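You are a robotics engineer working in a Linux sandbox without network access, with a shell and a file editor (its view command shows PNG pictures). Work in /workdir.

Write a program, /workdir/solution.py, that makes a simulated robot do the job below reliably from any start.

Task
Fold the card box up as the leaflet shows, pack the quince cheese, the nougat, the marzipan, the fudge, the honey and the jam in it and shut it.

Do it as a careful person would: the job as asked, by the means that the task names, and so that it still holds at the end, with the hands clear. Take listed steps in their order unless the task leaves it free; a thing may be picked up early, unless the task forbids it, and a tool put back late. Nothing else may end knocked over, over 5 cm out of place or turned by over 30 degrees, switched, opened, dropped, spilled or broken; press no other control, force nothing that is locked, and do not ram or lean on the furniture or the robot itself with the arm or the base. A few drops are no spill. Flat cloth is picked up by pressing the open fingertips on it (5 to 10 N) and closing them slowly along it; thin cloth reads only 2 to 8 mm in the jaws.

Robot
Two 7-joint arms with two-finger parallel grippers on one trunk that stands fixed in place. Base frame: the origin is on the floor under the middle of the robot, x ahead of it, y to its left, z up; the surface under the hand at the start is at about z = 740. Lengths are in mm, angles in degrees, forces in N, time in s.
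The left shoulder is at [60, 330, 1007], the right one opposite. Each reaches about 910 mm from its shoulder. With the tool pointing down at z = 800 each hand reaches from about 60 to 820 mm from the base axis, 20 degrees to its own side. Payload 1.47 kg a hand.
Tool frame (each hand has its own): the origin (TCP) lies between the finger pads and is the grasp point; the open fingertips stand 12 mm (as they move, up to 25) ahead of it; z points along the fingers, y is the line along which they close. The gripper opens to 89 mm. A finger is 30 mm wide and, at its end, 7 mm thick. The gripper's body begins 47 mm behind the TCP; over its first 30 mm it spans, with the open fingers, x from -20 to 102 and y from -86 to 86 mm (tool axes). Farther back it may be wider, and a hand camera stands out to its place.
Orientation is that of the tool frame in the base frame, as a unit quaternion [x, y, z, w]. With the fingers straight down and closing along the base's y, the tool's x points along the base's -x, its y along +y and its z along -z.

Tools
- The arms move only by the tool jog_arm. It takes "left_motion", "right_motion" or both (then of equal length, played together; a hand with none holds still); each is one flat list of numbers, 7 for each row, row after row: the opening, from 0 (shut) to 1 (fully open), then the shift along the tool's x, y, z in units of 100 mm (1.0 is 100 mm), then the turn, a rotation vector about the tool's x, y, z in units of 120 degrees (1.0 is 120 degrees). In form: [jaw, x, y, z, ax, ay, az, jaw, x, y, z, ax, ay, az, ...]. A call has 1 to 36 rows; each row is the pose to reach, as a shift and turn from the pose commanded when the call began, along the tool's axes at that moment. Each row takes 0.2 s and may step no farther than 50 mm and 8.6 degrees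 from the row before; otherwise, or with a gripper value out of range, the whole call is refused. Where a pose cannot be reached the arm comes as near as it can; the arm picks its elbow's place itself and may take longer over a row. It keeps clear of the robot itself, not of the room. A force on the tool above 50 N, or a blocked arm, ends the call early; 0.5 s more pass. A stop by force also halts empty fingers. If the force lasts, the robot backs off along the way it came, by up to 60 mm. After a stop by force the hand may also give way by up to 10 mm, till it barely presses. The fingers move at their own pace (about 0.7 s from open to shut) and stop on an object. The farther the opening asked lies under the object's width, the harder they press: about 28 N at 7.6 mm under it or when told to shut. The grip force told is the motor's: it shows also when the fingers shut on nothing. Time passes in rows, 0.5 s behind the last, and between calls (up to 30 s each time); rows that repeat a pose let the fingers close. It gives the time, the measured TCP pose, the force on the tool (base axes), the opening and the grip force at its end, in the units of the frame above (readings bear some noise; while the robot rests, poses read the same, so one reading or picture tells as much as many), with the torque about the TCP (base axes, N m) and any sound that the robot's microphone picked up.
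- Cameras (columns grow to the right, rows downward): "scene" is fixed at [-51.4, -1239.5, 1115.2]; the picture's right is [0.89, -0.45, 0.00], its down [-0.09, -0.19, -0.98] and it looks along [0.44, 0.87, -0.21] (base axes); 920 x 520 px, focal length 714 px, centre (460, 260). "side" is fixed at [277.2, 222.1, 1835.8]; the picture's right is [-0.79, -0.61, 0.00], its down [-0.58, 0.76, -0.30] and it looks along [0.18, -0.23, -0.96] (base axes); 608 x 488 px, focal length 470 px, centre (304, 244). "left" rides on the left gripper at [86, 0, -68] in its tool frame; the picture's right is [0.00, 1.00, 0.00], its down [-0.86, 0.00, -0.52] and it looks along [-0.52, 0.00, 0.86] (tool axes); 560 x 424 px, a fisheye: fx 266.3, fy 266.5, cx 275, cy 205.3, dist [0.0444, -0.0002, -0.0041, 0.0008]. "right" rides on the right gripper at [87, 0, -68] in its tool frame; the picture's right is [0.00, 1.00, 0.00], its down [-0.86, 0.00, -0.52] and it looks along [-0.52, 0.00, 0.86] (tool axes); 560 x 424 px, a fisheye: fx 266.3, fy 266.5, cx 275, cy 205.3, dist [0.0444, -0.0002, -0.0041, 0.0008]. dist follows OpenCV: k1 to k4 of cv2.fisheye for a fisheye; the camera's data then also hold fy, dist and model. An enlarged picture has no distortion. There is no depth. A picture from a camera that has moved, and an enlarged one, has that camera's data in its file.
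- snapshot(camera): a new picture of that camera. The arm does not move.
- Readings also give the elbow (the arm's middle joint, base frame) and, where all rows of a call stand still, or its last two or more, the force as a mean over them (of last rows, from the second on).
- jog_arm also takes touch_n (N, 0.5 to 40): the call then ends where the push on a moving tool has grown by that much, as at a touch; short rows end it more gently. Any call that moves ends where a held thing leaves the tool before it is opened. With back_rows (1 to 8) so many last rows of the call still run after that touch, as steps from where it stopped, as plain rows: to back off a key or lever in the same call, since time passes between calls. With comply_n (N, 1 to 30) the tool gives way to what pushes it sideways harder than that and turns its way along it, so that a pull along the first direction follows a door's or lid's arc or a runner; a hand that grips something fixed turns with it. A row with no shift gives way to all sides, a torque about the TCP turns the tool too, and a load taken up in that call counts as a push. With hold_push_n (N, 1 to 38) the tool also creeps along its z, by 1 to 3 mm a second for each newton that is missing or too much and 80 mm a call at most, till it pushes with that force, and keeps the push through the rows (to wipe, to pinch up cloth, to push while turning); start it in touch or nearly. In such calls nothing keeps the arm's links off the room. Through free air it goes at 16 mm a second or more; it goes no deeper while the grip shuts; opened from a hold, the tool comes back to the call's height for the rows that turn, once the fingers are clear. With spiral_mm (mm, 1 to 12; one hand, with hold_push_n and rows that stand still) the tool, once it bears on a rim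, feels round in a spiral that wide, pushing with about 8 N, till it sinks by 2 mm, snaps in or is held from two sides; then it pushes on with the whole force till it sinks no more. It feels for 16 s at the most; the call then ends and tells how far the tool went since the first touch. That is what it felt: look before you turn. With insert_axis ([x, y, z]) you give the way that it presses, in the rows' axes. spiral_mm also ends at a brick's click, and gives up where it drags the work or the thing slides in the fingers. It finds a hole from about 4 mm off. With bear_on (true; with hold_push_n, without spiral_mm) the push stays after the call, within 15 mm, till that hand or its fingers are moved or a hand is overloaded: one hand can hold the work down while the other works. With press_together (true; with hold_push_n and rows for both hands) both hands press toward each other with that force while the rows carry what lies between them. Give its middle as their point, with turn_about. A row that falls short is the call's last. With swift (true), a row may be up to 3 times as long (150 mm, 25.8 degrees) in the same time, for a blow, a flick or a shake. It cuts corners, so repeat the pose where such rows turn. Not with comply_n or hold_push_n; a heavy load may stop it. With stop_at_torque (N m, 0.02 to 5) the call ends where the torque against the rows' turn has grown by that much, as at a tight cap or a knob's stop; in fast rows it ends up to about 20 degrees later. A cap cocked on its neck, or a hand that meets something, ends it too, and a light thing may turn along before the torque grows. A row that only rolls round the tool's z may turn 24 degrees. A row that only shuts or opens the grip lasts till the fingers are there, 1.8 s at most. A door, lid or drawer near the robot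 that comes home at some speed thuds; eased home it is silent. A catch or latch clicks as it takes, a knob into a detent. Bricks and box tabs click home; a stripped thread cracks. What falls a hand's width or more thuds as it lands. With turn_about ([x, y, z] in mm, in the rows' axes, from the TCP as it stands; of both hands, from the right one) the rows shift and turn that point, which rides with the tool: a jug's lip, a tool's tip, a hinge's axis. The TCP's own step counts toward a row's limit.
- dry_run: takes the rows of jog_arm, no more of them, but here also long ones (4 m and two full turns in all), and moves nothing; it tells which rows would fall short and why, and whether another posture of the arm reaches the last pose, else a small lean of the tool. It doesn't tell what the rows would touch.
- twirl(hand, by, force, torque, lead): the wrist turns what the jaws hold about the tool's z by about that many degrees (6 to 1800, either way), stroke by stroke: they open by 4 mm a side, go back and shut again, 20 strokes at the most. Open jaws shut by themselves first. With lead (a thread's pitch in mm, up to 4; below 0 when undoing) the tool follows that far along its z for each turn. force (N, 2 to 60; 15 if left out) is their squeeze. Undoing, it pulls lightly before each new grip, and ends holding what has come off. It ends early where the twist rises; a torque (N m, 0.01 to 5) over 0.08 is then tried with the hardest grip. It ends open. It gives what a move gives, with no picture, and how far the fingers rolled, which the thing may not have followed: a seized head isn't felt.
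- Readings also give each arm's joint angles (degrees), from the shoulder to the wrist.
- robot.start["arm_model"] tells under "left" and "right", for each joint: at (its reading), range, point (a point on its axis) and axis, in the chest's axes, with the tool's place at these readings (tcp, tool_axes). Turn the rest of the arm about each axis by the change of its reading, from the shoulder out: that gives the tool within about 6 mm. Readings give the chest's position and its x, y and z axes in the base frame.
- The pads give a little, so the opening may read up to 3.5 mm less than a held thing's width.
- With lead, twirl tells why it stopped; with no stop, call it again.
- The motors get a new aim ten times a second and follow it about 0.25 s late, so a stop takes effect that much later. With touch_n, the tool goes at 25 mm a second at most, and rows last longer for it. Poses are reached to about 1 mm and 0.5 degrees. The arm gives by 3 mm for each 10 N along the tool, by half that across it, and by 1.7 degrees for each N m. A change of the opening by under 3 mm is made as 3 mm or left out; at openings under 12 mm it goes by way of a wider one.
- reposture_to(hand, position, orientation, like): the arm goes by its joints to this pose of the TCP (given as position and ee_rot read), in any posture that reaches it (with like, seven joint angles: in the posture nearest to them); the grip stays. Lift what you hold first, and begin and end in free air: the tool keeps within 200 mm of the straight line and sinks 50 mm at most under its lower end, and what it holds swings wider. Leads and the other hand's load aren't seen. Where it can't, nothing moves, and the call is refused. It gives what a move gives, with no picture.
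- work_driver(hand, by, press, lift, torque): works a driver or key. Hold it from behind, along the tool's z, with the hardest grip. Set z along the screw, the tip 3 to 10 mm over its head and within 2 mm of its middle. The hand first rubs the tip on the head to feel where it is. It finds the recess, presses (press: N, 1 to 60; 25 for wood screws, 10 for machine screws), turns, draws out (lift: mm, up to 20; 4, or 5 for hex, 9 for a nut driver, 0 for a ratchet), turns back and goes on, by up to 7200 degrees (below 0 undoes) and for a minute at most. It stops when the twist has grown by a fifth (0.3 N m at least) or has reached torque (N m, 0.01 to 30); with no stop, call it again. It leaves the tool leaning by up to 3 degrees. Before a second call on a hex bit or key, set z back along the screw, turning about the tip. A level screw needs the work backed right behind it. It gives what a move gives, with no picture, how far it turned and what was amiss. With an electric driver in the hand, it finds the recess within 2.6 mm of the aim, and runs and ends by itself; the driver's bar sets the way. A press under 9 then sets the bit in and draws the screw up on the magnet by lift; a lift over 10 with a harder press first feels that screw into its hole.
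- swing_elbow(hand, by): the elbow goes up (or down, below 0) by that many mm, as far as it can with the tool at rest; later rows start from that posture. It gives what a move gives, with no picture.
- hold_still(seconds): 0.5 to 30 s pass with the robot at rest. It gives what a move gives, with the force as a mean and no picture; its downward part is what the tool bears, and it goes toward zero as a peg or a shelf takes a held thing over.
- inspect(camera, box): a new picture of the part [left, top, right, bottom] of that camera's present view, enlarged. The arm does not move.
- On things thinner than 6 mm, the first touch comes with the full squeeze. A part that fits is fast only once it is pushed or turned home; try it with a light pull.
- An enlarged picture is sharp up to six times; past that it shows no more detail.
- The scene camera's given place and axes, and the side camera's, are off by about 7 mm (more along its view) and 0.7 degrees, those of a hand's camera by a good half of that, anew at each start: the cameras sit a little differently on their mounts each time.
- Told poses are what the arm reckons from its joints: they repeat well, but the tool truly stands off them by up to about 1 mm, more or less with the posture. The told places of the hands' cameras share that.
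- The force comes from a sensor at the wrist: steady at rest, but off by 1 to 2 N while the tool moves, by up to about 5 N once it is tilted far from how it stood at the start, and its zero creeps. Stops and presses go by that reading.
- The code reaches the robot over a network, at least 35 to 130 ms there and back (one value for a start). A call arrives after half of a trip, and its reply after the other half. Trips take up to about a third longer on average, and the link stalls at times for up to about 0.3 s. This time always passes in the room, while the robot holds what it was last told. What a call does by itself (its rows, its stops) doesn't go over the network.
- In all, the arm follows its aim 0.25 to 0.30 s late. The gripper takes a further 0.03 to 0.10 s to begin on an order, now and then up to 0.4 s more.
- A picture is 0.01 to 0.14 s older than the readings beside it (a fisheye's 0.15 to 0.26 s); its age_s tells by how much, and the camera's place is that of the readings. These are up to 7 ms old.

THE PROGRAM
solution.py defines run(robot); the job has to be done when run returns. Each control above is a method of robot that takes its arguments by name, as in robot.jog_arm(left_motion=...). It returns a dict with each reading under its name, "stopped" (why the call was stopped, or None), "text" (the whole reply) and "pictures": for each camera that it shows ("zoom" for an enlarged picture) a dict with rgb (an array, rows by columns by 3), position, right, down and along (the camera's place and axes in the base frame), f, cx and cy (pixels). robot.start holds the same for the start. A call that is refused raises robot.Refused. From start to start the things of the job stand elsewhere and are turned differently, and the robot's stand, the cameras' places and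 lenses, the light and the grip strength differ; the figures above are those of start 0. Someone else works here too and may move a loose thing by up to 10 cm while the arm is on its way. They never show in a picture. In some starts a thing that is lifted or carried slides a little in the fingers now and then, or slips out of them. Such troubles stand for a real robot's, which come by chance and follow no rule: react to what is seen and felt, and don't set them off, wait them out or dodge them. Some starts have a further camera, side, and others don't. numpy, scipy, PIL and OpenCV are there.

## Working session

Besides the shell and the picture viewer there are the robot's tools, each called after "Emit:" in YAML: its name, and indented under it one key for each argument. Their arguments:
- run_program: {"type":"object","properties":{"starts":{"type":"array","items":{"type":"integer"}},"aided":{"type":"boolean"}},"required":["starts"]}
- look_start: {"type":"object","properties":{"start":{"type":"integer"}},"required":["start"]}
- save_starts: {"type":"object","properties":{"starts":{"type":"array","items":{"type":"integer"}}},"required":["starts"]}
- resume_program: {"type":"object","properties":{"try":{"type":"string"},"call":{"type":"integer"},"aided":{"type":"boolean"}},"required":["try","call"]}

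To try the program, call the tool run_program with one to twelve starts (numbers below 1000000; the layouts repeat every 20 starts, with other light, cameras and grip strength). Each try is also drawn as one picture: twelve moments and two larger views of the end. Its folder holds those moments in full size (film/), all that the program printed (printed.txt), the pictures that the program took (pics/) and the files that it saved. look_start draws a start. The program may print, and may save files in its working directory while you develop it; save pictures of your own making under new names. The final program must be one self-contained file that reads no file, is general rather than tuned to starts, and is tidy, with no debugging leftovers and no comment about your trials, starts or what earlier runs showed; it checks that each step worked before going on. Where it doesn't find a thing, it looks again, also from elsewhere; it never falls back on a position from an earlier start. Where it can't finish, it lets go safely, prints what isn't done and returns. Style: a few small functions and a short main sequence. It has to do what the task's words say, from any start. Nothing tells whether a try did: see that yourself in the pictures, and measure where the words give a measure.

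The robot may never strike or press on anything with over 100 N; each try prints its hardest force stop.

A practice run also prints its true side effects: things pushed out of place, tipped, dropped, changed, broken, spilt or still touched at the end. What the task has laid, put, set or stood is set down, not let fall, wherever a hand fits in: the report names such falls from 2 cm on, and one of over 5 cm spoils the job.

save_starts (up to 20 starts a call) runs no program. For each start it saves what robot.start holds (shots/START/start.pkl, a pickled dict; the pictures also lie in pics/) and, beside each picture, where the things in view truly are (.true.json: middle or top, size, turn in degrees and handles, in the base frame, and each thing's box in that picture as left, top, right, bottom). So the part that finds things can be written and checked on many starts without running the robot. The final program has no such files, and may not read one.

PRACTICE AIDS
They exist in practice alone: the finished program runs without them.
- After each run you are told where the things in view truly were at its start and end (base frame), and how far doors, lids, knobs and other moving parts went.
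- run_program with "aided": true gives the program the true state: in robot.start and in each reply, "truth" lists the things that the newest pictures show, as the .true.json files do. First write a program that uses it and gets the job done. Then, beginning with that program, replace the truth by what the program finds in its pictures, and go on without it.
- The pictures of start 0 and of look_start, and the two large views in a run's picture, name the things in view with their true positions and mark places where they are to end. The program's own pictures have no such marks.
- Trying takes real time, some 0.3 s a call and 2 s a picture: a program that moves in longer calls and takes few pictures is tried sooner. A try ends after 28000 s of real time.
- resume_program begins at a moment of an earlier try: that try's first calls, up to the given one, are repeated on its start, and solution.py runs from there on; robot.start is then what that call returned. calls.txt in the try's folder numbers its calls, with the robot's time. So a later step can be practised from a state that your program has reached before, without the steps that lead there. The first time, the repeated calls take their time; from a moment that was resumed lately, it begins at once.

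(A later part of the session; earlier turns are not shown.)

```bash
cd /workdir && sed -n 420,900p solution.py
```

```text
        return np.concatenate([*errors, x / spread])

    spread = np.array([30, 30, 10] + [10] * len(loose) + [2, 2, 2, 0.2, 0.2, 0.2] * len(cameras))
    x = np.concatenate([np.zeros(3 + len(loose)), *[camera.mount for camera in cameras]])
    for reach in reaches:
        edges = [card_edges(picture, unpack(x)[0], reach) for picture in pictures]
        x = least_squares(misfit, x, loss='soft_l1', f_scale=reach / 6, x_scale=spread, max_nfev=12).x
        for camera in cameras:
            camera.mount = unpack(x)[1][id(camera)]
    return unpack(x)[0], sum(len(edge[0]) for edge in edges) / (sum(edge[3] for edge in edges) + 20)


def grid(centre, span, step):
    """A level square of points; rows run along x, columns along y."""
    steps = np.arange(-round(span / step), round(span / step) + 1) * step
    return centre + np.stack(np.meshgrid(steps, steps, [0.0], indexing='ij'), axis=-1)[:, :, 0]


def disc(radius):
    return cv2.getStructuringElement(cv2.MORPH_ELLIPSE, (2 * radius + 1,) * 2)


def stencil(mask, ring):
    """Weights that add up to 1 on the mask and to -1 on a ring round it."""
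    inside = (mask > 0.5).astype(np.float32)
    outside = cv2.dilate(inside, disc(ring)) - inside
    return inside / (inside.sum() + 1), outside / (outside.sum() + 1)


def best_shift(scores, step):
    place = np.unravel_index(scores.argmax(), scores.shape)
    return scores.max(), vec(*(np.array(place) - len(scores) // 2) * step, 0)


def search_card(pictures, box, span, turn):
    """The box's rough place, within `span` mm and `turn` degrees of where it was expected."""
    near, wide = grid(box.origin, 420, 6), grid(box.origin, 420 + span, 6)
    views = [(picture, picture.pixels(near), sample(picture.card, picture.pixels(wide)))
             for picture in pictures]
    guesses = []
    for yaw in box.yaw + np.arange(-turn, turn + 1, 4):
        faces, scores = card_faces(replace(box, yaw=yaw)), 0
        for picture, pixels, seen in views:
            inside, ring = stencil(sample(picture.covered(faces), pixels), 4)
            scores = scores + cv2.matchTemplate(seen, inside - ring, cv2.TM_CCORR)
        guesses.append((*best_shift(scores, 6), yaw))
    _, shift, yaw = max(guesses, key=lambda guess: guess[0])
    return replace(box, origin=box.origin + shift, yaw=yaw)


def likeliest_fold(pictures, box, crease):
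    """The angle of that crease at which the box covers most card and least else; in doubt, the expected one."""
    def agreement(angle):
        faces = card_faces(box.folded({crease: angle}))
        seen = sum((picture.card * picture.covered(faces)).sum() for picture in pictures)
        return seen - 2 * abs(angle - box.folds.get(crease, 0))

    return max(range(0, 121, 5), key=agreement)


# ---------------------------------------------------------------- the sweets

BLOCK, BAR, TIN = (56, 44, 20), (72, 30, 18), (48, 48, 22)
# Size; the wrapper's tint against the table's (warm, green); place (u, v) and heading in the box.
SWEETS = {
    'quince cheese': (BLOCK, (1.47, 0.00), (50, 46, 90)),
    'nougat': (BAR, (0.36, 0.00), (-7, 40, 90)),
    'marzipan': (BAR, (0.50, 0.75), (-57, 40, 90)),
    'fudge': (BLOCK, (1.38, 0.82), (-62, -38, 90)),
    'honey': (TIN, (0.88, 0.34), (3, -38, 90)),
    'jam': (TIN, (0.37, -1.52), (61, -38, 0)),
}


def solid(size):
    """The corners of a sweet of this size; a tin may stand on its rim."""
    corners = np.array(list(product((-1, 1), repeat=3)))
    if sorted(size) == sorted(TIN):
        corners = np.array([(*cos_sin(angle), end) for angle in range(0, 360, 15) for end in (-1, 1)])
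    return (corners[:, [0, 1, 2] if size == TIN else [0, 2, 1]] + Z) * size / 2


def glare(picture):
    """How much brighter each pixel is than the table round it; white things show by this alone."""
    light = picture.light - np.median(picture.light[picture.table])
    weight = (picture.table & (light < 0.35)).astype(np.float32)
    return light - cv2.blur(light * weight, (91, 91)) / (cv2.blur(weight, (91, 91)) + 0.02)


def foreground(picture, box):
    """1 where neither table nor the box's card shows, -1 where one of them does, 0 where it is too dark to tell."""
    on_box = cv2.dilate(picture.covered(card_faces(box)), np.ones((7, 7))) > 0
    contrast = np.linalg.norm(np.maximum([picture.warm, abs(picture.green), glare(picture) - 0.15], 0), axis=0)
    shade = np.clip(np.percentile(np.append(picture.light[on_box], 0), 70) - picture.light, 0, 0.7)
    card = np.clip(picture.warm, 0.7, 0.72 + 0.45 * shade)
    to_card = np.hypot((picture.warm - card) * 0.7, (picture.green - 0.06) * 1.3)
    contrast[on_box] = np.minimum(contrast, to_card)[on_box]
    contrast *= picture.lit | (picture.green < -0.6)
    thing = contrast > np.maximum(0.17, 0.42 * cv2.dilate(contrast, disc(3)))
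    thing = cv2.morphologyEx(thing.astype(np.uint8), cv2.MORPH_CLOSE, disc(2))
    for outline in cv2.findContours(thing, cv2.RETR_LIST, cv2.CHAIN_APPROX_SIMPLE)[0]:
        if cv2.contourArea(outline) < 6000:
            cv2.fillPoly(thing, [outline], 1)
    return np.where(cv2.morphologyEx(thing, cv2.MORPH_OPEN, disc(2)), 1.0, np.where(picture.lit, -1.0, 0.0))


def match_shape(picture, things, spot, size):
    """Fits a sweet of this size that stands near `spot`: how well it fits, its frame and its wrapper's tint."""
    step, top = 1.25, spot + Z * size[2]
    seen = sample(things, picture.pixels(grid(top, 80, step)))
    eye = picture.data['position'] - top
    half, fits = round(60 / step), []
    for yaw in [0] if size == TIN else range(0, 180, 4):
        rays = Frame(-Z * size[2], yaw).at(solid(size)) - eye
        outline = eye - rays * eye[2] / rays[:, 2:]
        hull = cv2.convexHull(((outline[:, 1::-1] / step + half) * 16).astype(np.int32))
        inside, ring = stencil(cv2.fillConvexPoly(np.zeros((2 * half + 1,) * 2), hull, 1, shift=4), 5)
        scores = cv2.matchTemplate(seen, (inside - ring) / 2, cv2.TM_CCORR)
        fits.append((*best_shift(scores, step), yaw, inside > 0))
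    score, shift, yaw, inside = max(fits, key=lambda fit: fit[0])
    pixels = picture.pixels(grid(top + shift, 60, step))
    warm, green = sample(picture.warm, pixels)[inside], sample(picture.green, pixels)[inside]
    tint = vec(np.percentile(warm, 88), max(np.percentile(green, [10, 90]), key=abs))
    return score, Frame(spot + shift, yaw, size=size), tint


def wall_gap(box, points):
    """How far these points are outside the tray's walls; below 0 inside."""
    return box.gap(points, 210, 166) + 999 * ('front' not in box.folds)


def in_box(box, point):
    return wall_gap(box, point) < 0


def by_box(box, point):
    return wall_gap(box, point) < 70


def spot_sweets(picture, box, fallen=()):
    """The sweets below the camera: for each name, how well it matches and its frame. Fallen ones may lie on edge."""
    things, eye = foreground(picture, box), picture.data['position']
    below = vec(*eye[:2], box.origin[2])
    points = grid(below + Z * 15, 1.1 * (eye - below)[2], 2)
    pixels = picture.pixels(points)
    depth = 2 * cv2.distanceTransform((sample(things, pixels) > 0.5).astype(np.uint8), cv2.DIST_L2, 5)
    depth = cv2.GaussianBlur(depth, (0, 0), 3)
    clear_of_fingers = pixels[..., 1] < picture.data['cy'] + 45
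    peaks = (depth == cv2.dilate(depth, np.ones((15, 15)))) & (depth > 5.5) & (depth < 32) & clear_of_fingers
    kinds = [(name, size, 0) for name, (size, _, _) in SWEETS.items()]
    kinds += [(name, (length, height, width), 0.06) for name, (length, width, height), _ in kinds if name in fallen]
    found = {}
    for spot in points[peaks]:
        boxed = in_box(box, spot)
        spot = vec(*spot[:2], below[2] + CARD * boxed)
        fits = {size: match_shape(picture, things, spot, size) for size in {size for _, size, _ in kinds}}
        score, name, size = max((fits[size][0] - 0.4 * np.linalg.norm(fits[size][2] - SWEETS[name][1]) - doubt,
                                 name, size) for name, size, doubt in kinds)
        if score > max(0.43 if boxed else 0.55, found.get(name, [0])[0]):
            found[name] = score, fits[size][1]
    return found


# ---------------------------------------------------------------- the bench

MAP_STEP = 6
# Each hand's views of the table: fingertip place (x, y toward its own side, z) and yaw.
SURVEY = [(330, 430, 310, 40), (330, 130, 310, -10), (480, 120, 280, 90), (470, 150, 280, 180),
          (440, 40, 110, 270), (470, 250, 280, 270)]


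class Bench:
    """The arms, and what their cameras have seen of the table, the box and the sweets."""

    def __init__(self, robot):
        self.arms = Arms(robot)
        self.cameras = {hand: Camera() for hand in SIDE}
        self.box = Frame(vec(470, -20, 740))
        self.sweets, self.packed, self.fallen = {}, set(), set()
        self.map = grid(self.box.origin, 750, MAP_STEP)
        self.room = self.near = self.far = None

    def place(self, x, y, yaw=0):
        return Frame(vec(x, y, self.box.origin[2]), yaw)

    @property
    def folding_place(self):
        """The near panels lie well on the table or stand well out over it; flush with its edge they can't be lifted."""
        x = min(max(430, self.near + 115), self.far - 200)
        return self.place(max(x, self.near + 180) if x > self.near + 170 else min(x, self.near + 120), 0)

    @property
    def creasing_place(self):
        return self.place(self.folding_place.origin[0], -110)

    @property
    def packing_place(self):
        """The open lid points away from the robot; it has to be within reach and short of the leaflet."""
        return self.place(max(min(max(400, self.near + 105), self.far - 285, 435), self.near + 76), 20, -90)

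    def picture(self, hand):
        self.arms.wait(0.5)
        return Picture(self.arms.robot.snapshot(camera=hand)['pictures'][hand], self.cameras[hand])

    def rest(self, hand, aside=250, z=250):
        """Takes the hand up and out to its own side, shut, with its camera on the box."""
        place = self.place(min(self.box.origin[0], 500), SIDE[hand] * aside)
        pose = place.pose(Z * z, SIDE[hand] * 270)
        if np.linalg.norm(pose.p - self.arms.aim[hand].p) > 5:
            self.arms.rise(hand, place.origin[2] + 150)
            self.arms.travel(hand, pose)

    def withdraw(self, *place):
        """Rests both hands; the one that holds the card down goes last."""
        first, last = sorted(SIDE, key=lambda hand: -self.arms.aim[hand].push[2])
        if self.arms.presses(last) and self.arms.force(last)[2] < 8:
            self.arms.go({last: self.arms.aim[last]})
        self.rest(first, *place)
        self.rest(last, *place)

    def tour(self, shift=0):
        """Pictures of the whole table."""
        pictures = []
        self.withdraw()
        for hand, side in SIDE.items():
            for x, y, z, yaw in SURVEY:
                if z > 250 or not self.box.folds:
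                    self.arms.travel(hand, self.place(x - shift, side * (y + shift), side * yaw).pose(Z * z))
                    pictures.append(self.picture(hand))
            self.rest(hand)
        return pictures

    def note_sweets(self, pictures, *names):
        """Keeps the best sighting in these pictures of each named sweet, or of all; returns the names seen."""
        best = {}
        for picture in pictures:
            for name, (score, frame) in spot_sweets(picture, self.box, self.fallen).items():
                if name in (names or SWEETS) and score > best.get(name, 0):
                    best[name], self.sweets[name] = score, frame
        return set(best)

    def survey(self):
        """Finds the blank, the sweets and the free table, and learns how the cameras sit."""
        for shift in (0, 30, -30):
            pictures = self.tour(shift)
            rough = search_card(pictures[1::len(SURVEY)], self.box, 260, 64)
            self.box, share = fit_card(pictures, rough, cameras=list(self.cameras.values()))
            if share > 0.6 and self.note_sweets(pictures) == set(SWEETS):
                return self.map_table(pictures)
        raise Failed('the blank and the six sweets were not all found')

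    def map_table(self, pictures):
        """Works out each place's distance from the table's edges and the leaflet, and where these stand."""
        faces = card_faces(self.box)
        views = [sample(picture.table | picture.covered(faces), picture.pixels(self.map)) for picture in pictures]
        top = cv2.morphologyEx((np.max(views, axis=0) > 0.5).astype(np.uint8), cv2.MORPH_OPEN, disc(2))
        labels = cv2.connectedComponents(cv2.morphologyEx(top, cv2.MORPH_CLOSE, disc(8)))[1]
        top = (labels == np.bincount(labels[labels > 0]).argmax()).astype(np.uint8)
        x, y = self.map[:, 0, 0], self.map[0, :, 1]
        self.near = x[top[:, abs(y) < 520].mean(axis=1) > 0.7].min()
        self.far = x[top[:, abs(y - 60) < 260].mean(axis=1) > 0.97].max()
        top[x < self.near] = 0
        inside, outside = (cv2.distanceTransform(mask, cv2.DIST_L2, 5) for mask in (top, 1 - top))
        self.room = MAP_STEP * (inside - outside)

    def room_at(self, points):
        return sample(self.room, (points - self.map[0, 0])[None, :, 1::-1] / MAP_STEP, -99)[0]

    def look(self, creases=(), expected=None):
        """Rests the hands and measures where the box is and how far these creases are folded."""
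        for place in ((250, 250), (200, 330), (330, 300)):
            self.withdraw(*place)
            pictures = [self.picture(hand) for hand in SIDE]
            guesses = [self.box] + ([replace(expected, folds=self.box.folds)] if expected else [])
            box, share = max((self.measure(pictures, guess, creases) for guess in guesses), key=lambda fit: fit[1])
            if share > 0.45:
                self.box = box
                return
        raise Failed('the box was not found')

    def measure(self, pictures, guess, creases):
        box = search_card(pictures, guess, 150, 48)
        for crease in list(creases) * min(2, len(creases)):
            box = box.folded({crease: likeliest_fold(pictures, box, crease)})
        return fit_card(pictures, box, loose=list(creases))

    def attempt(self, action, done, creases=(), goal=None):
        """Acts and looks till `done(box)`. The action should leave `creases` at their angles, or the box at `goal`."""
        for _ in range(6):
            try:
                action(self.arms, self.box)
            except Failed as failure:
                print('Interrupted:', failure)
            self.box = self.box.folded(dict(creases))
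            self.look(creases, goal)
            if done(self.box):
                self.box = self.box.folded(dict(creases))
                return
        raise Failed('a step did not work in six tries')


# ---------------------------------------------------------------- moving the box

def feel_table(bench):
    """Touches the blank to learn the table's height."""
    arms, box = bench.arms, bench.box
    arms.travel('right', box.pose((0, -40, 100), -30))
    if not arms.go({'right': box.pose((0, -40, -20), -30)}, touch=3):
        raise Failed('the table was not felt')
    level = arms.measured('right').p[2] - finger_reach(0) - CARD
    bench.box = replace(box, origin=vec(*box.origin[:2], level))


def way_to(box, goal):
    return [box.toward(goal, part) for part in np.linspace(0, 1, 7)[1:]]


def is_at(box, goal):
    return np.linalg.norm(box.origin - goal.origin) < 20 and abs(box.yaw - goal.yaw) < 4


def slide_blank(arms, box, goal):
    """Slides the flat blank with a fingertip of each hand."""
    def tip(hand, frame, z=CARD, force=0):
        spot = (0, 250 if hand == 'left' else -40, z)
        return frame.pose(spot, SIDE[hand] * 60, lean=(0, SIDE[hand] * 8), push=-Z * force)

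    for hand in SIDE:
        arms.travel(hand, tip(hand, box, 100))
    arms.go({hand: tip(hand, box, 14) for hand in SIDE})
    arms.go({hand: tip(hand, box, force=10) for hand in SIDE}, 40)
    arms.go({hand: [tip(hand, frame, force=10) for frame in way_to(box, goal)] for hand in SIDE}, 60)
    arms.go({hand: [tip(hand, goal), tip(hand, goal, 20)] for hand in SIDE}, 40)


def front_grip(box, z=18, opening=0, force=0):
    return box.pose((0, -88, z), opening=opening, push=-Z * force)


def take_front(arms, box, force=0):
    """The right hand pinches the front wall, and presses the box down by it."""
    arms.travel('right', front_grip(box, 110))
    arms.go({'right': [front_grip(box, 80, 36), front_grip(box, 18, 36), *[front_grip(box)] * 4]}, 120)
    if not arms.holds('right'):
        raise Failed('the front wall was missed')
    arms.go({'right': front_grip(box, force=force)})


def slide_box(arms, box, goal):
    take_front(arms, box)
    arms.go({'right': [front_grip(frame, 20) for frame in [box, *way_to(box, goal)]]}, 60)


# ---------------------------------------------------------------- folding

def pin_down(arms, box, hand, spot, lean, force, yaw=180):
    """Presses the card on the table with shut fingers; returns the pose that does so."""
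    def tip(z, push=0):
        return box.pose((*spot, z), yaw, (0, lean), push=-Z * push)

    arms.travel(hand, tip(100))
    arms.go({hand: tip(14)})
    arms.go({hand: [tip(5.5), tip(5.5, 18)]}, 40)
    pin = Pose(arms.measured(hand).p, tip(0).axes, 0, -Z * 24)
    arms.go({hand: pin})
    pin.push = pin.push * force / max(arms.force(hand)[2], 21)
    arms.go({hand: pin})
    return pin


@dataclass
class Flap:
    """A panel that one hand folds up with its outer finger, while the other hand pins the card down."""
    arms: Arms
    box: Frame
    pin: Pose
    hinge: np.ndarray
    out: np.ndarray
    length: float
    hand: str
    yaw: float
    opening: float = 60

    def pad(self, reach, z, lean=5, push=NO_PUSH, opening=None):
        """The outer finger's pad this far out from the crease and this high."""
        return self.box.pose(self.hinge + self.out * reach + Z * z, self.yaw, self.out[:2] * lean,
                             self.opening if opening is None else opening, self.out, push)

    def behind(self, angle, radius, lean, force):
        """The pad on the back of the panel, which stands at that angle."""
        normal = arc(self.out, angle + 90)
        spot = radius * arc(self.out, angle) + (Z - normal) * CARD / 2
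        return self.pad(spot @ self.out, spot[2], lean, force * normal)

    def go(self, way, speed=60):
        """Goes this way, and braces the pinning hand against what it pushes with."""
        pins = [replace(self.pin, push=self.pin.push - 0.6 * pose.push * (1, 1, 0)) for pose in way]
        self.arms.go({self.hand: way, other_hand(self.hand): pins}, speed)

    def bend(self, *stages, speed=60):
        self.go([self.behind(*stage) for stage in stages], speed)

    def approach(self, stand_off=9):
        self.arms.travel(self.hand, self.pad(self.length + stand_off, 100))
        self.arms.go({self.hand: [self.pad(self.length + stand_off, z) for z in (40, 8)]})

    def lift(self, force, top=75, fade=(1, 0.75, 0.5, 0.25), lag=(0, 2, 6)):
        """Presses on the flat panel's edge, so that friction takes the edge up along its arc."""
        edge = self.pad(self.length, 0, push=-2 * Z - force * self.out)
        self.go([self.pad(self.length + 9, 0, push=-2 * Z), self.pad(self.length, 0, push=-2 * Z), edge], 40)
        offset = (self.arms.measured(self.hand).p - edge.p) @ self.box.axes @ self.out
        way = []
        for angle in [angle for angle in (0, 6, 12, 19, 26, 33, 40, 47, 54, 62, 75) if angle <= top]:
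            c, s = cos_sin(angle)
            push = (4 * min(1, angle / 12) * arc(self.out, angle + 90)
                    - force * np.interp(angle, (12, 28, 45, 75), fade) * arc(self.out, angle))
            height = self.length * s - np.interp(angle, (45, 62, 75), lag)
            way.append(self.pad(self.length * c + offset, height, push=push))
        self.go(way)

    def stand_up(self, angle, force=0):
        """Brings the panel from this angle to nearly upright."""
        self.approach()
        if angle < 30:
            self.lift(force)
        else:
            self.bend((angle - 15, self.length - 6, 5, 0), (75, self.length - 8, 5, 4))


def fold_side(arms, box, s):
    """Folds a side wall far over, so that it springs back to upright."""
    pin = pin_down(arms, box, 'left', (-s * 66, 35), 22, 30, 100 - s * 55)
    side = Flap(arms, box, pin, vec(s * 106.5, -10, 0), s * U, 51.5, 'right', -90)
    side.stand_up(box.folds.get(('side', s), 0), 18)
    side.bend((90, 38, 8, 6), (110, 38, 14, 6), (131, 40, 20, 6))
    side.bend((140, 42, 16, 14), (147, 42, 14, 14), speed=40)
    arms.wait(2)
    side.bend((147, 42, 14, 9))
    arms.wait(5)
    side.bend((130, 42, 14, 5), (105, 40, 12, 3), (75, 45, 8, 0), (55, 48, 8, 0), speed=80)


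def fold_ear(arms, box, hand, s, e, angle, seconds):
    """Sweeps an ear in with shut fingers, then opens them astride the side wall and bends the ear far over."""
    def sweep(angle, radius, z=7):
        c, n = cos_sin(angle)
        along, inward = vec(-s * n, e * c, 0), vec(-s * c, -e * n, 0)
        tip = vec(s * 106.5, e * 88, z) + radius * along - 16.5 * inward
        return box.pose(tip, e * (90 - s * (90 - max(angle, 0))), -8 * inward[:2])

    def astride(u, v, opening, z=20):
        return box.pose((s * u, e * (v + 15), z), e * 90, opening=opening, pad=-s * U)

    u, v = vec(106.5, 88) + vec(*cos_sin(angle)) @ [[1.5, 34], [-34, 1.5]]
    arms.travel(hand, sweep(-35, 46, 110))
    arms.go({hand: sweep(-35, 46)})
    arms.go({hand: [sweep(-10, 46), sweep(15, 46), sweep(35, 44), sweep(60, 36), sweep(80, 28, 9),
                    astride(82, 93, 10, 14), astride(84, 93, 25, 18), *[astride(84, 93, 50)] * 3]}, 80)
    arms.go({hand: [astride(86, 80, 50), astride(86, 78, 38), *[astride(86, 78, 26)] * 2,
                    astride(88, 62, 23), astride(u, v, 110 - u)]}, 80)
    arms.wait(seconds)
    arms.go({hand: [astride(86, 70, 25), astride(86, 88, 25), astride(86, 112, 25), astride(86, 112, 25, 110)]}, 80)
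    arms.go({hand: [astride(86, 112, 0, 110)] * 2})


def fold_front_ear(arms, box, s):
    pin_down(arms, box, 'left', (0, 60), 28, 28)
    fold_ear(arms, box, 'right', s, -1, 148, 2)


def fold_back_ear(arms, box, s):
    take_front(arms, box, 15)
    fold_ear(arms, box, 'left', s, 1, 164, 8)


def fold_inner_wall(arms, box):
    """Creases the front's inner wall beforehand, so that it will roll over the wall."""
    pin = pin_down(arms, box, 'left', (0, 60), 28, 32)
    inner = Flap(arms, box, pin, vec(0, -143.5, 0), -V, 53.5, 'right', 180, 86)
    if box.folds.get('rim', 0) < 30:
        inner.approach()
```

```bash
cd /workdir && sed -n 900,1409p solution.py
```

```text
        inner.approach()
        inner.lift(20, fade=(1, 0.45, 0.2, 0), lag=(0, 1, 4))
        arms.rise('right', box.origin[2] + 110)
    inner.stand_up(max(33, box.folds.get('rim', 0)))
    inner.bend((90, 42, 10, 5), (110, 40, 16, 5), (128, 40, 20, 5))
    arms.wait(4)
    inner.bend((100, 40, 12, 3), (65, 45, 8, 0), (45, 48, 8, 0), speed=80)


def roll_front(arms, box):
    """Stands the front wall up, rolls its inner wall over the ears and presses the tabs into their slots."""
    def span(outer, inner, z, lean, push):
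        """The outer finger `outer` mm inside the crease, the inner one at `inner` and height z."""
        c, s = cos_sin(lean)
        return wall.pad(-outer, z - (inner - outer) * s / c, lean, vec(0, *push), (inner - outer) / c)

    pin = pin_down(arms, box, 'left', (0, 60), 28, 32)
    wall = Flap(arms, box, pin, vec(0, -91.5, 0), -V, 55, 'right', 180, 86)
    angle = min(box.folds.get('front', 0), 55)
    if angle < 30:
        wall.approach(40)
        wall.lift(18, top=62)
    else:
        wall.approach(55 * cos_sin(angle)[0] - 38)
        wall.bend((angle - 10, 36, 5, 0), (70, 44, 8, 4))
    wall.go([wall.pad(15, 46, 12, vec(0, 5, 1)), wall.pad(5, 44, 20, 5 * V),
             *[wall.pad(5, 44, lean, 4 * V) for lean in (32, 45, 58)],
             *[wall.pad(5, 44, 58, 4 * V, opening) for opening in (76, 68, 68, 68, 68)]])
    for stage in ((-5, 34, 82, 44, (3, 0)), (-5, 36, 70, 33, (3, -2)), (-5, 35, 60, 24, (2, -4)),
                  (-4, 32, 50, 14, (2, -5)), (-3, 25, 38, 4, (2, -5)), (-2, 16, 26, 0, (1, -3))):
        wall.go([span(*stage)], 40)
    press_tabs(arms, box)


def press_tabs(arms, box):
    """Pinches the double wall low down, draws the tabs up over the floor and eases off, till they click home."""
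    def go(*stages):
        arms.go({'right': [box.pose((0, inward - 91.5, z), 180, opening=opening) for inward, z, opening in stages]}, 30)

    clicks = arms.clicks
    go((10, 20, 27))
    for _ in range(6):
        go((12, 12, 31), (12, 5, 31), *[(10, 6, 22)] * 2, *[(9, 7, 0)] * 3,
           *[(11 - z / 4, z, 0) for z in (*range(8, 17), 16, 16)], *[(5, z, 0) for z in (14, 12, 10, 10)])
        go(*[(3, 10, 14)] * 3, *[(3, 10, 18)] * 2)
        if arms.clicks > clicks:
            break
    go(*[(3, 14, 30)] * 2)


def fold_wing(arms, box, s):
    pin = pin_down(arms, box, 'right', (-s * 55, 200), -25, 29)
    wing = Flap(arms, box, pin, vec(s * 102, 245, 0), s * U, 42.5, 'left', 270)
    wing.stand_up(box.folds.get(('wing', s), 0), 21)
    wing.bend((90, 29, 15, 5), (112, 29, 15, 8))
    arms.wait(2)
    wing.bend((100, 29, 15, 2), (80, 29, 15, 2), (45, 33, 12, 0), speed=80)


def fold_flap(arms, box):
    """Lifts the lid's flap, then bends it far over with shut fingers, so that it springs back to just past upright."""
    def shut_behind(angle, force=0, radius=35):
        normal = arc(V, angle + 90)
        tip = flap.hinge + radius * arc(V, angle) + (Z - normal) * CARD / 2 + 15 * V
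        return box.pose(tip, 270, (0, 8), push=force * normal)

    pin = pin_down(arms, box, 'right', (0, 185), -30, 33)
    flap = Flap(arms, box, pin, vec(0, 315.5, 0), V, 43, 'left', 180)
    flap.stand_up(box.folds.get('flap', 0), 24)
    flap.bend((90, 32, 15, 5), (112, 32, 15, 8))
    flap.bend((100, 32, 15, 2), (80, 32, 15, 2), (45, 34, 12, 0), speed=80)
    arms.rise('left', box.origin[2] + 110)
    beside = shut_behind(20, radius=52)
    arms.go({'left': [beside.shifted(70 * Z), beside]})
    flap.go([shut_behind(angle, 3) for angle in range(45, 155, 20)] + [shut_behind(165, 6)])
    arms.wait(7)
    flap.go([shut_behind(angle) for angle in (145, 125, 105, 85, 70)], 100)


def raise_lid(arms, box):
    """Lifts the lid by its flap, then pushes it over from below, so that the back wall stays well up."""
    hinge = vec(0, 91.5, CARD / 2)

    def at_flap(angle, opening, up=16, pull=0):
        tip = hinge + 224 * arc(V, angle) + up * arc(V, angle + 97)
        return box.pose(tip, 180, (0, -angle - 7), opening, push=pull * (arc(V, angle) + 0.4 * arc(V, angle + 90)))

    def under(tip, lean=50):
        return box.pose(tip, 180, (0, lean), 86, V)

    take_front(arms, box, 15)
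    start = box.folds.get('back', 0)
    if start < 10:
        arms.travel('left', at_flap(0, 0, 110))
        arms.go({'left': [at_flap(0, 30, 80), at_flap(0, 30), *[at_flap(0, 0)] * 4]})
        if not arms.holds('left'):
            raise Failed('the flap was missed')
        arms.go({'left': [at_flap(angle, 0, pull=3) for angle in range(8, 49, 8)]}, 120)
        arms.wait(3)
        arms.go({'left': [*[at_flap(angle, 0) for angle in (38, 30, 22, 14)],
                          *[at_flap(14, 40)] * 3, at_flap(14, 40, 55)]}, 150)
    else:
        arms.travel('left', under((0, 380, 200), 10))
    arms.go({'left': [under((0, 360, 100), 10), *[under((0, v, z), 45) for v, z in ((350, 40), (335, 14), (298, 14))]]})
    arms.go({'left': [*[under(hinge + 207 * arc(V, angle), 45) for angle in range(14, 45, 10)],
                      *[under(hinge + 205 * arc(V, angle)) for angle in range(54, 95, 10)],
                      under(hinge + 203 * arc(V, 105))]}, 120)
    arms.wait(7)
    arms.go({'left': [*[under(hinge + 205 * arc(V, angle)) for angle in range(95, 54, -10)],
                      under(hinge + 290 * arc(V, 50)), box.pose((0, 360, 220), 180, (0, 10), 60)]}, 150)


def crease(bench, action, name, expected, least, *which):
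    """Folds one crease, till it rests at `least` degrees or more."""
    bench.attempt(lambda arms, box: action(arms, box, *which), lambda box: box.folds[name] >= least, {name: expected})


def slide(bench, action, goal):
    if not is_at(bench.box, goal):
        bench.attempt(lambda arms, box: action(arms, box, goal), lambda box: is_at(box, goal), goal=goal)


def latch_front(bench):
    wall, clicks = dict.fromkeys(['front', 'rim', 'inner'], 90), bench.arms.clicks
    bench.attempt(roll_front, lambda box: bench.arms.clicks > clicks and box.folds['front'] > 60, wall)
    bench.box = bench.box.folded(dict.fromkeys(bench.box.folds, 90))


def fold_tray(bench):
    for s in (1, -1):
        crease(bench, fold_side, ('side', s), 86, 70, s)
    for s in (1, -1):
        crease(bench, fold_front_ear, ('ear', s, -1), 80, 45, s)
    crease(bench, fold_inner_wall, 'rim', 65, 45)
    latch_front(bench)
    for s in (1, -1):
        crease(bench, fold_back_ear, ('ear', s, 1), 93, 45, s)


def fold_lid(bench):
    slide(bench, slide_box, bench.creasing_place)
    for s in (1, -1):
        crease(bench, fold_wing, ('wing', s), 63, 45, s)
    crease(bench, fold_flap, 'flap', 97, 88)
    bench.attempt(raise_lid, lambda box: box.folds['back'] >= 25, {'back': 37, 'lid': 6})
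    slide(bench, slide_box, bench.packing_place)


# ---------------------------------------------------------------- moving the sweets

OVER_WALLS = 63


@dataclass
class Grasp:
    """A hand on a sweet: the sweet's frame turned to the hand's yaw, and the width that the fingers span.

    The fingers lean by `lean`, come down `slack` wider, and hold it `aside` of its middle and `high` over its foot.
    """
    name: str
    hand: str
    frame: Frame
    width: float
    lean: float
    slack: float
    aside: float
    high: float = 3

    @property
    def lengthwise(self):
        return self.width > self.frame.size[1]

    @property
    def lane(self):
        """Where along the box the sweet comes in; there is room for a finger between it and the front wall."""
        return self.frame.size[0] / 2 - 61

    def pose(self, z=0, slack=-5, frame=None):
        """The hand's pose with the sweet's foot at this height."""
        tip = (self.aside, 0, z + self.high + 0.26 * abs(self.lean))
        return (frame or self.frame).pose(tip, lean=(self.lean, 0), opening=min(self.width + slack, OPEN))


def distances(points, others):
    """From each point to the nearest of the others, seen from above."""
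    others = np.reshape(others, (-1, 3))
    return np.linalg.norm(points[..., None, :2] - others[:, :2], axis=-1).min(axis=-1, initial=999)


def over_sweets(bench):
    return max(sweet.size[2] for sweet in bench.sweets.values()) + 10


def finger_room(bench, grasp):
    """The gap between the open fingers and the tray's walls, or between their thinner tips and the other sweets."""
    def fingers(thick):
        return grasp.frame.at([(grasp.aside + u, side * ((grasp.width + grasp.slack) / 2 + v), 0)
                               for u, v, side in product((-15, 0, 15), (0, thick), (1, -1))])

    tips = fingers(7)
    gaps = [sweet.gap(tips, *sweet.size[:2], TIN[0] / 2 * (sweet.size == TIN))
            for name, sweet in bench.sweets.items() if name != grasp.name]
    return np.min([*gaps, wall_gap(bench.box, fingers(13)) * np.sign(wall_gap(bench.box, grasp.frame.origin))])


def awkwardness(bench, grasp):
    pose = grasp.pose()
    wrist = np.linalg.norm((pose.p - 250 * pose.axes[:, 2])[:2] - shoulder(grasp.hand))
    body = pose.p + np.array([(95, 0, -60), (0, 65, -50), (0, -65, -50), (-50, 0, -110)]) @ pose.axes.T
    u, v, _ = bench.box.local(body).T
    near_lid = np.clip(np.minimum(v - 110, 160 - abs(u)), 0, 50) * ('back' in bench.box.folds)
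    near_leaflet = np.clip(10 - bench.room_at(body), 0, 50) * (body[:, 0] > bench.far - 20)
    turn, room = wrist_angle(grasp.hand, pose), finger_room(bench, grasp)
    return (8 * max(0, 10 - room) + 60 * max(0, 3 - room) + sum(near_lid + near_leaflet)
            + 3 * max(0, wrist - 660, 235 - wrist) + abs(turn + 110) / 10 + 999 * (abs(turn) > 160)
            + abs(grasp.lean) + 30 * grasp.lengthwise + 6 * abs(grasp.aside) - 5 * grasp.slack)


def best_grasp(bench, name):
    sweet = bench.sweets[name]
    hand = 'left' if sweet.origin[1] > 0 else 'right'
    turns = range(0, 360, 15 if sweet.size == TIN else 90)
    leans = (0, -20, 20) if wall_gap(bench.box, sweet.origin) > 100 else (0,)
    grasps = [Grasp(name, hand, replace(sweet, yaw=sweet.yaw + turn), sweet.size[turn % 180 == 0], *manner)
              for turn, *manner in product(turns, leans, (16, 9), (0, -6, 6, -12, 12))]
    return min(grasps, key=lambda grasp: awkwardness(bench, grasp))


def find(bench, grasp, shift):
    """Looks for the sweet from above (by the walls, straight down), from higher up, then all over the table."""
    bench.rest(other_hand(grasp.hand))
    for pose in (grasp.pose(107), grasp.pose(257)):
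        bench.arms.travel(grasp.hand, pose.shifted(-80 * pose.axes[:, 0] * by_box(bench.box, grasp.frame.origin)))
        if bench.note_sweets([bench.picture(grasp.hand)], grasp.name):
            return True
    return grasp.name in bench.note_sweets(bench.tour(shift))


def sight(bench, name):
    """Chooses a grasp for the sweet, once it has been seen where it was expected."""
    for shift in (0, 15, 30, -15):
        expected = best_grasp(bench, name)
        with suppress(Failed):
            seen, grasp = find(bench, expected, shift), best_grasp(bench, name)
            if seen and grasp.hand == expected.hand and distances(grasp.frame.origin, expected.frame.origin) < 25:
                return grasp
    raise Failed(f'the {name} was not found')


def pick(bench, grasp):
    arms, hand, around = bench.arms, grasp.hand, grasp.pose(0, grasp.slack)
    if distances(arms.aim[hand].p, around.p) > 25:
        arms.travel(hand, grasp.pose(107))
    above = OVER_WALLS if by_box(bench.box, grasp.frame.origin) else over_sweets(bench)
    arms.go({hand: arms.swing(hand, around.shifted(87 * Z)) + [around.shifted(above * Z)]})
    arms.go({hand: around}, touch=4)
    grasp.high += max(0, arms.aim[hand].p[2] - around.p[2])
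    arms.go({hand: [grasp.pose()] * 4})
    if not arms.holds(hand) or abs(arms.measured(hand).opening - grasp.width) > 5:
        raise Failed(f'the {grasp.name} was not gripped squarely')
    carry(bench, grasp, grasp.pose(over_sweets(bench)))
    if by_box(bench.box, grasp.frame.origin):
        clear = doorway(bench, grasp, grasp.frame.yaw)[-1 if in_box(bench.box, grasp.frame.origin) else 0]
        carry(bench, grasp, clear)


def carry(bench, grasp, way, touch=None):
    """Carries the sweet, and keeps note of where it would be if it slipped."""
    arms = bench.arms
    try:
        arms.go({grasp.hand: way}, 150, touch, carrying=True)
    finally:
        below = bench.place(*arms.measured(grasp.hand).p[:2]).origin
        bench.sweets[grasp.name] = replace(bench.sweets[grasp.name], origin=below)
    if not arms.holds(grasp.hand):
        raise Failed(f'the {grasp.name} slipped out')


def set_down(bench, grasp, spot):
    """Lowers the sweet till it stands, and lets go; where something is in its way, lifts it again and says no."""
    arms, hand = bench.arms, grasp.hand
    carry(bench, grasp, grasp.pose(-grasp.high - 1, frame=spot), touch=3)
    if arms.measured(hand).p[2] > grasp.pose(13, frame=spot).p[2]:
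        carry(bench, grasp, grasp.pose(over_sweets(bench), frame=spot))
        return False
    arms.go({hand: [replace(arms.sent[hand], opening=grasp.width + 6)] * 3 + [grasp.pose(87, 6, spot)]})
    bench.sweets[grasp.name] = replace(spot, yaw=spot.yaw + 90 * grasp.lengthwise, size=grasp.frame.size)
    return True


def swept_card(bench):
    """Points of the card on its way to where it is needed next."""
    goal = bench.packing_place if bench.box.folds else bench.folding_place
    return np.vstack([face[::3] for frame in [bench.box, *way_to(bench.box, goal)] for face in card_faces(frame)[::2]])


def side_room(points):
    """How far these points are outside the strip that the hands and the card need."""
    return np.maximum(points[..., 1] - 410, -280 - points[..., 1])


def doorway(bench, grasp, yaw):
    """The poses that take the sweet in over the side wall, in front of the lid; it has room to turn at both ends."""
    low, inside = over_sweets(bench), min(60, 83 - grasp.width / 2)
    return [grasp.pose(z, frame=Frame(bench.box.at((-SIDE[grasp.hand] * u, grasp.lane, CARD)), yaw))
            for u, z in ((180, low), (180, OVER_WALLS), (inside, OVER_WALLS), (inside, low))]


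def free_spot(bench, grasp):
    """Free table well to the side, within the hand's reach."""
    spots = bench.map[::2, ::2].reshape(-1, 3)
    spots = spots[(SIDE[grasp.hand] * spots[:, 1] > 200) & (bench.room_at(spots) > 30)]
    reach = np.linalg.norm(spots[:, :2] - shoulder(grasp.hand), axis=1)
    others = [frame.origin for other, frame in bench.sweets.items() if other != grasp.name]
    margins = [2 * (bench.room_at(spots) - 55), side_room(spots) - 20, reach - 260, 2 * (600 - reach),
               3 * (distances(spots, swept_card(bench)) - 60), 3 * (distances(spots, others) - 100)]
    x, y, _ = spots[np.argmax(np.minimum(margins, 0).sum(axis=0) - distances(spots, grasp.frame.origin) / 20)]
    return bench.place(x, y, SIDE[grasp.hand] * 90)


def park(bench, grasp):
    """Sets the held sweet down well to the side."""
    arms, spot = bench.arms, free_spot(bench, grasp)
    if in_box(bench.box, arms.aim[grasp.hand].p):
        first, *way = doorway(bench, grasp, bench.box.yaw + 90)[::-1]
        carry(bench, grasp, arms.swing(grasp.hand, first) + way)
    carry(bench, grasp, arms.swing(grasp.hand, grasp.pose(over_sweets(bench), frame=spot)))
    if not set_down(bench, grasp, spot):
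        raise Failed(f'there was no room for the {grasp.name}')


def put_in(bench, grasp):
    """Carries the held sweet in over the side wall and sets it in its place."""
    arms, box, (u, v, heading) = bench.arms, bench.box, SWEETS[grasp.name][2]
    yaw = box.yaw + heading + 180 * (heading == 0 and grasp.hand == 'left')
    first, *way = doorway(bench, grasp, yaw)
    before, spot = (Frame(box.at((u, along, CARD)), yaw) for along in (grasp.lane, v))
    way += [grasp.pose(over_sweets(bench), frame=frame) for frame in (before, spot)]
    carry(bench, grasp, arms.swing(grasp.hand, first) + way)
    if set_down(bench, grasp, spot):
        bench.packed.add(grasp.name)
    else:
        park(bench, grasp)


def move_sweet(bench, name, packing):
    """One try at moving a sweet aside or into the box; one that is awkward to hold or fell in goes aside first."""
    arms, grasp = bench.arms, sight(bench, name)
    awkward = grasp.lean or grasp.lengthwise or in_box(bench.box, grasp.frame.origin)
    try:
        pick(bench, grasp)
        (put_in if packing and not awkward else park)(bench, grasp)
    except Failed as failure:
        print('Interrupted:', failure)
        bench.fallen.add(name)
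        for hand in filter(arms.holds, SIDE):
            arms.go({hand: arms.aim[hand].shifted(Z * (bench.box.origin[2] + 22 - arms.aim[hand].p[2]))}, touch=3)
        bench.withdraw()


def make_room(bench):
    for _ in range(16):
        card, grasps = swept_card(bench), [best_grasp(bench, name) for name in SWEETS]
        grasps = [grasp for grasp in grasps if side_room(grasp.frame.origin) < 0
                  or distances(grasp.frame.origin, card) < 50 or finger_room(bench, grasp) < 12]
        if not grasps:
            return
        move_sweet(bench, min(grasps, key=lambda grasp: awkwardness(bench, grasp)).name, False)
    raise Failed('the sweets could not be moved aside')


def count_in(bench):
    """Looks into the box from above, and all over the table if a sweet doesn't show."""
    bench.arms.travel('left', bench.box.pose((0, 60, 170), 90))
    if bench.note_sweets([bench.picture('left')]) != set(SWEETS):
        bench.note_sweets(bench.tour())
    bench.packed = {name for name, sweet in bench.sweets.items() if in_box(bench.box, sweet.origin)}


def pack(bench):
    for _ in range(24):
        move_sweet(bench, next(name for name in SWEETS if name not in bench.packed), True)
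        bench.look()
        if len(bench.packed) == len(SWEETS):
            count_in(bench)
        if len(bench.packed) == len(SWEETS):
            return
    raise Failed('these are still outside: ' + ', '.join(set(SWEETS) - bench.packed))


# ---------------------------------------------------------------- shutting the lid

# By the lid's slope: the hand's tilt, its heading back from sideways, its roll, and its opening.
CRADLES = np.array([(44, 55, 20, 12, 55), (70, 50, 20, 18, 42), (90, 45, 20, 25, 36), (110, 45, 20, 32, 34),
                    (135, 40, 20, 48, 37), (160, 38, 15, 62, 42), (180, 30, 1, 88, 50)], float)


def finger_surface(opening, side):
    return np.array([(x, side * (opening / 2 + outer * min(13.5, 7 + back * 0.55)), finger_reach(opening) - back)
                     for x in (-15, 0, 15) for outer in (0, 1) for back in range(50)])


def cradle(box, back, lid, along, aside=96, gap=0, wider=0):
    """Both hands astride the lid's edges, `along` mm from its crease: one finger on the lid, one on the wing."""
    slope = back + lid
    tilt, heading, roll, opening = (np.interp(slope, CRADLES[:, 0], column) for column in CRADLES.T[1:])
    opening += wider
    z = -arc(vec(*cos_sin(heading), 0), 90 - tilt)
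    y = turned(-z * roll) @ np.cross(z, Z) / cos_sin(tilt)[1]
    axes, lid_axes = np.column_stack([np.cross(y, z), y, z]), turned(U * slope)
    on_lid, on_wing = (finger_surface(opening, side) @ axes.T @ lid_axes for side in (1, -1))
    offset = (vec(98 + 0.8 * wider, along, 0) - on_wing[on_wing[:, 0].argmin()]) * (1, 1, 0)
    height = -CARD / 2 - gap - on_lid[on_lid[:, 0] + offset[0] < 103.5, 2].max()
    p = vec(0, 91.5, CARD / 2) + 51 * arc(V, back) + lid_axes @ (offset + (aside - 98, 0, height))
    mirror = np.diag([-1.0, 1, 1])
    return {'right': Pose(box.at(p), box.axes @ axes * (-1, -1, 1), opening),
            'left': Pose(box.at(mirror @ p), box.axes @ mirror @ axes * (-1, 1, 1), opening)}


def shut_lid(arms, box):
    """Swings the lid over with the wings squeezed in, and lets them and the flap slide down inside the walls.

    The fingers first slide toward the crease, which holds the box down, then away, which draws the back wall upright.
    """
    def go(speed, *stages, wider=0, touch=None):
        poses = [cradle(box, *stage, wider=wider) for stage in stages]
        arms.go({hand: [pose[hand] for pose in poses] for hand in SIDE}, speed, touch)

    back, lid = box.folds['back'], box.folds['lid']
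    for hand, side in SIDE.items():
        arms.travel(hand, box.pose((-side * 240, 100, 170), 90 + side * 250, (-side * 25, 0)))
    go(200, (back, lid, 97, 150, 8))
    go(80, (back, lid, 97, 120, 6), (back, lid, 97, 112, 2))
    go(80, *[(angle, lid + more, *rest) for angle, more, *rest in
             ((50, 2, 125, 112), (62, 4, 142, 108), (62, 4, 142), (75, 7, 134)) if angle > back])
    go(80, (87, lid + 11, 127), *[(88, angle, along) for angle, along in
                                  ((26, 128), (36, 130), (48, 133), (58, 133), (68, 132)) if angle > lid + 11])
    go(30, *[(88, 68, 132)] * 3, wider=25)
    go(40, (90, 80, 128), (90, 90, 126), wider=25, touch=10)
    arms.go({hand: arms.aim[hand].shifted(10 * (Z - SIDE[hand] * box.axes @ U)) for hand in SIDE})


def tuck_flap(arms, box):
    """Nudges the flap's edge in off the front wall, while the other hand bears on the lid and takes it down."""
    def on_lid(z, force=0):
        return box.pose((0, 0, z), 270, (0, 14), push=-Z * force)

    def at_flap(v, z=62):
        return box.pose((0, v, z), 90, (0, -20))

    aside = on_lid(170).shifted(170 * V)
    arms.travel('right', at_flap(-115, 170))
    arms.travel('left', aside)
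    arms.go({'left': [on_lid(130), on_lid(95)], 'right': at_flap(-115)})
    arms.go({'left': [on_lid(76), on_lid(76, 4), on_lid(76, 4), on_lid(70, 6)],
             'right': [at_flap(v) for v in (-110, -102, -82, -85, -106)]}, 20)
    arms.go({'left': [on_lid(130), aside], 'right': at_flap(-115, 170)})


def lid_slope(box):
    return box.folds['back'] + box.folds['lid']


def looks_shut(box):
    return lid_slope(box) > 140 and min(box.folds['wing', s] for s in (1, -1)) > 65


def press_lid(arms, box, force):
    """Presses the lid's front down; tells whether it came level with the walls."""
    def tip(z):
        return box.pose((0, -38, z), 60)

    arms.travel('right', tip(170))
    arms.go({'right': tip(53)}, 12, touch=force)
    return arms.measured('right').p[2] < tip(58).p[2]


def shut(bench):
    for force in (7, 10, 15, 15):
        bench.look(['back', 'lid'])
        action = tuck_flap if lid_slope(bench.box) > 158 else shut_lid
        bench.attempt(action, looks_shut, dict.fromkeys(['back', 'lid', ('wing', 1), ('wing', -1)], 90))
        if press_lid(bench.arms, bench.box, force):
            return bench.withdraw()
    raise Failed('the lid did not go home')


# ---------------------------------------------------------------- the job

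def prepare(bench):
    bench.survey()
    feel_table(bench)
    make_room(bench)
    bench.look()
    slide(bench, slide_blank, bench.folding_place)


def run(robot):
    bench = Bench(robot)
    steps = [(prepare, 'making room'), (fold_tray, 'folding the tray'), (fold_lid, 'folding the lid'),
             (pack, 'packing the sweets'), (shut, 'shutting the box')]
    for number, (step, _) in enumerate(steps):
        try:
            step(bench)
        except Failed as failure:
            print(f'Stopped, because {failure}. Not done:', ', '.join(name for _, name in steps[number:]))
            with suppress(Failed):
                bench.withdraw()
            return
    print('The box is folded, packed and shut.')
```

```bash
cd /workdir; ls runs | tail -30; ls src; ls start0/pics
```

```text
093_start132
094_start132
095_start132
096_start132
097_start132
098_start140
098_start141
098_start142
098_start143
098_start144
098_start145
098_start146
098_start147
098_start148
098_start149
098_start150
098_start151
099_start132
100_start132
100_start147
100_start152
100_start153
100_start154
100_start155
100_start156
100_start157
100_start158
100_start159
100_start160
100_start161
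a_arms.py
b_vision.py
c_bench.py
d_fold.py
e_pack.py
exp.py
harness.py
model.py
state.py
000_left.json
000_left.png
000_right.json
000_right.png
000_scene.json
000_scene.png
000_side.json
000_side.png
```

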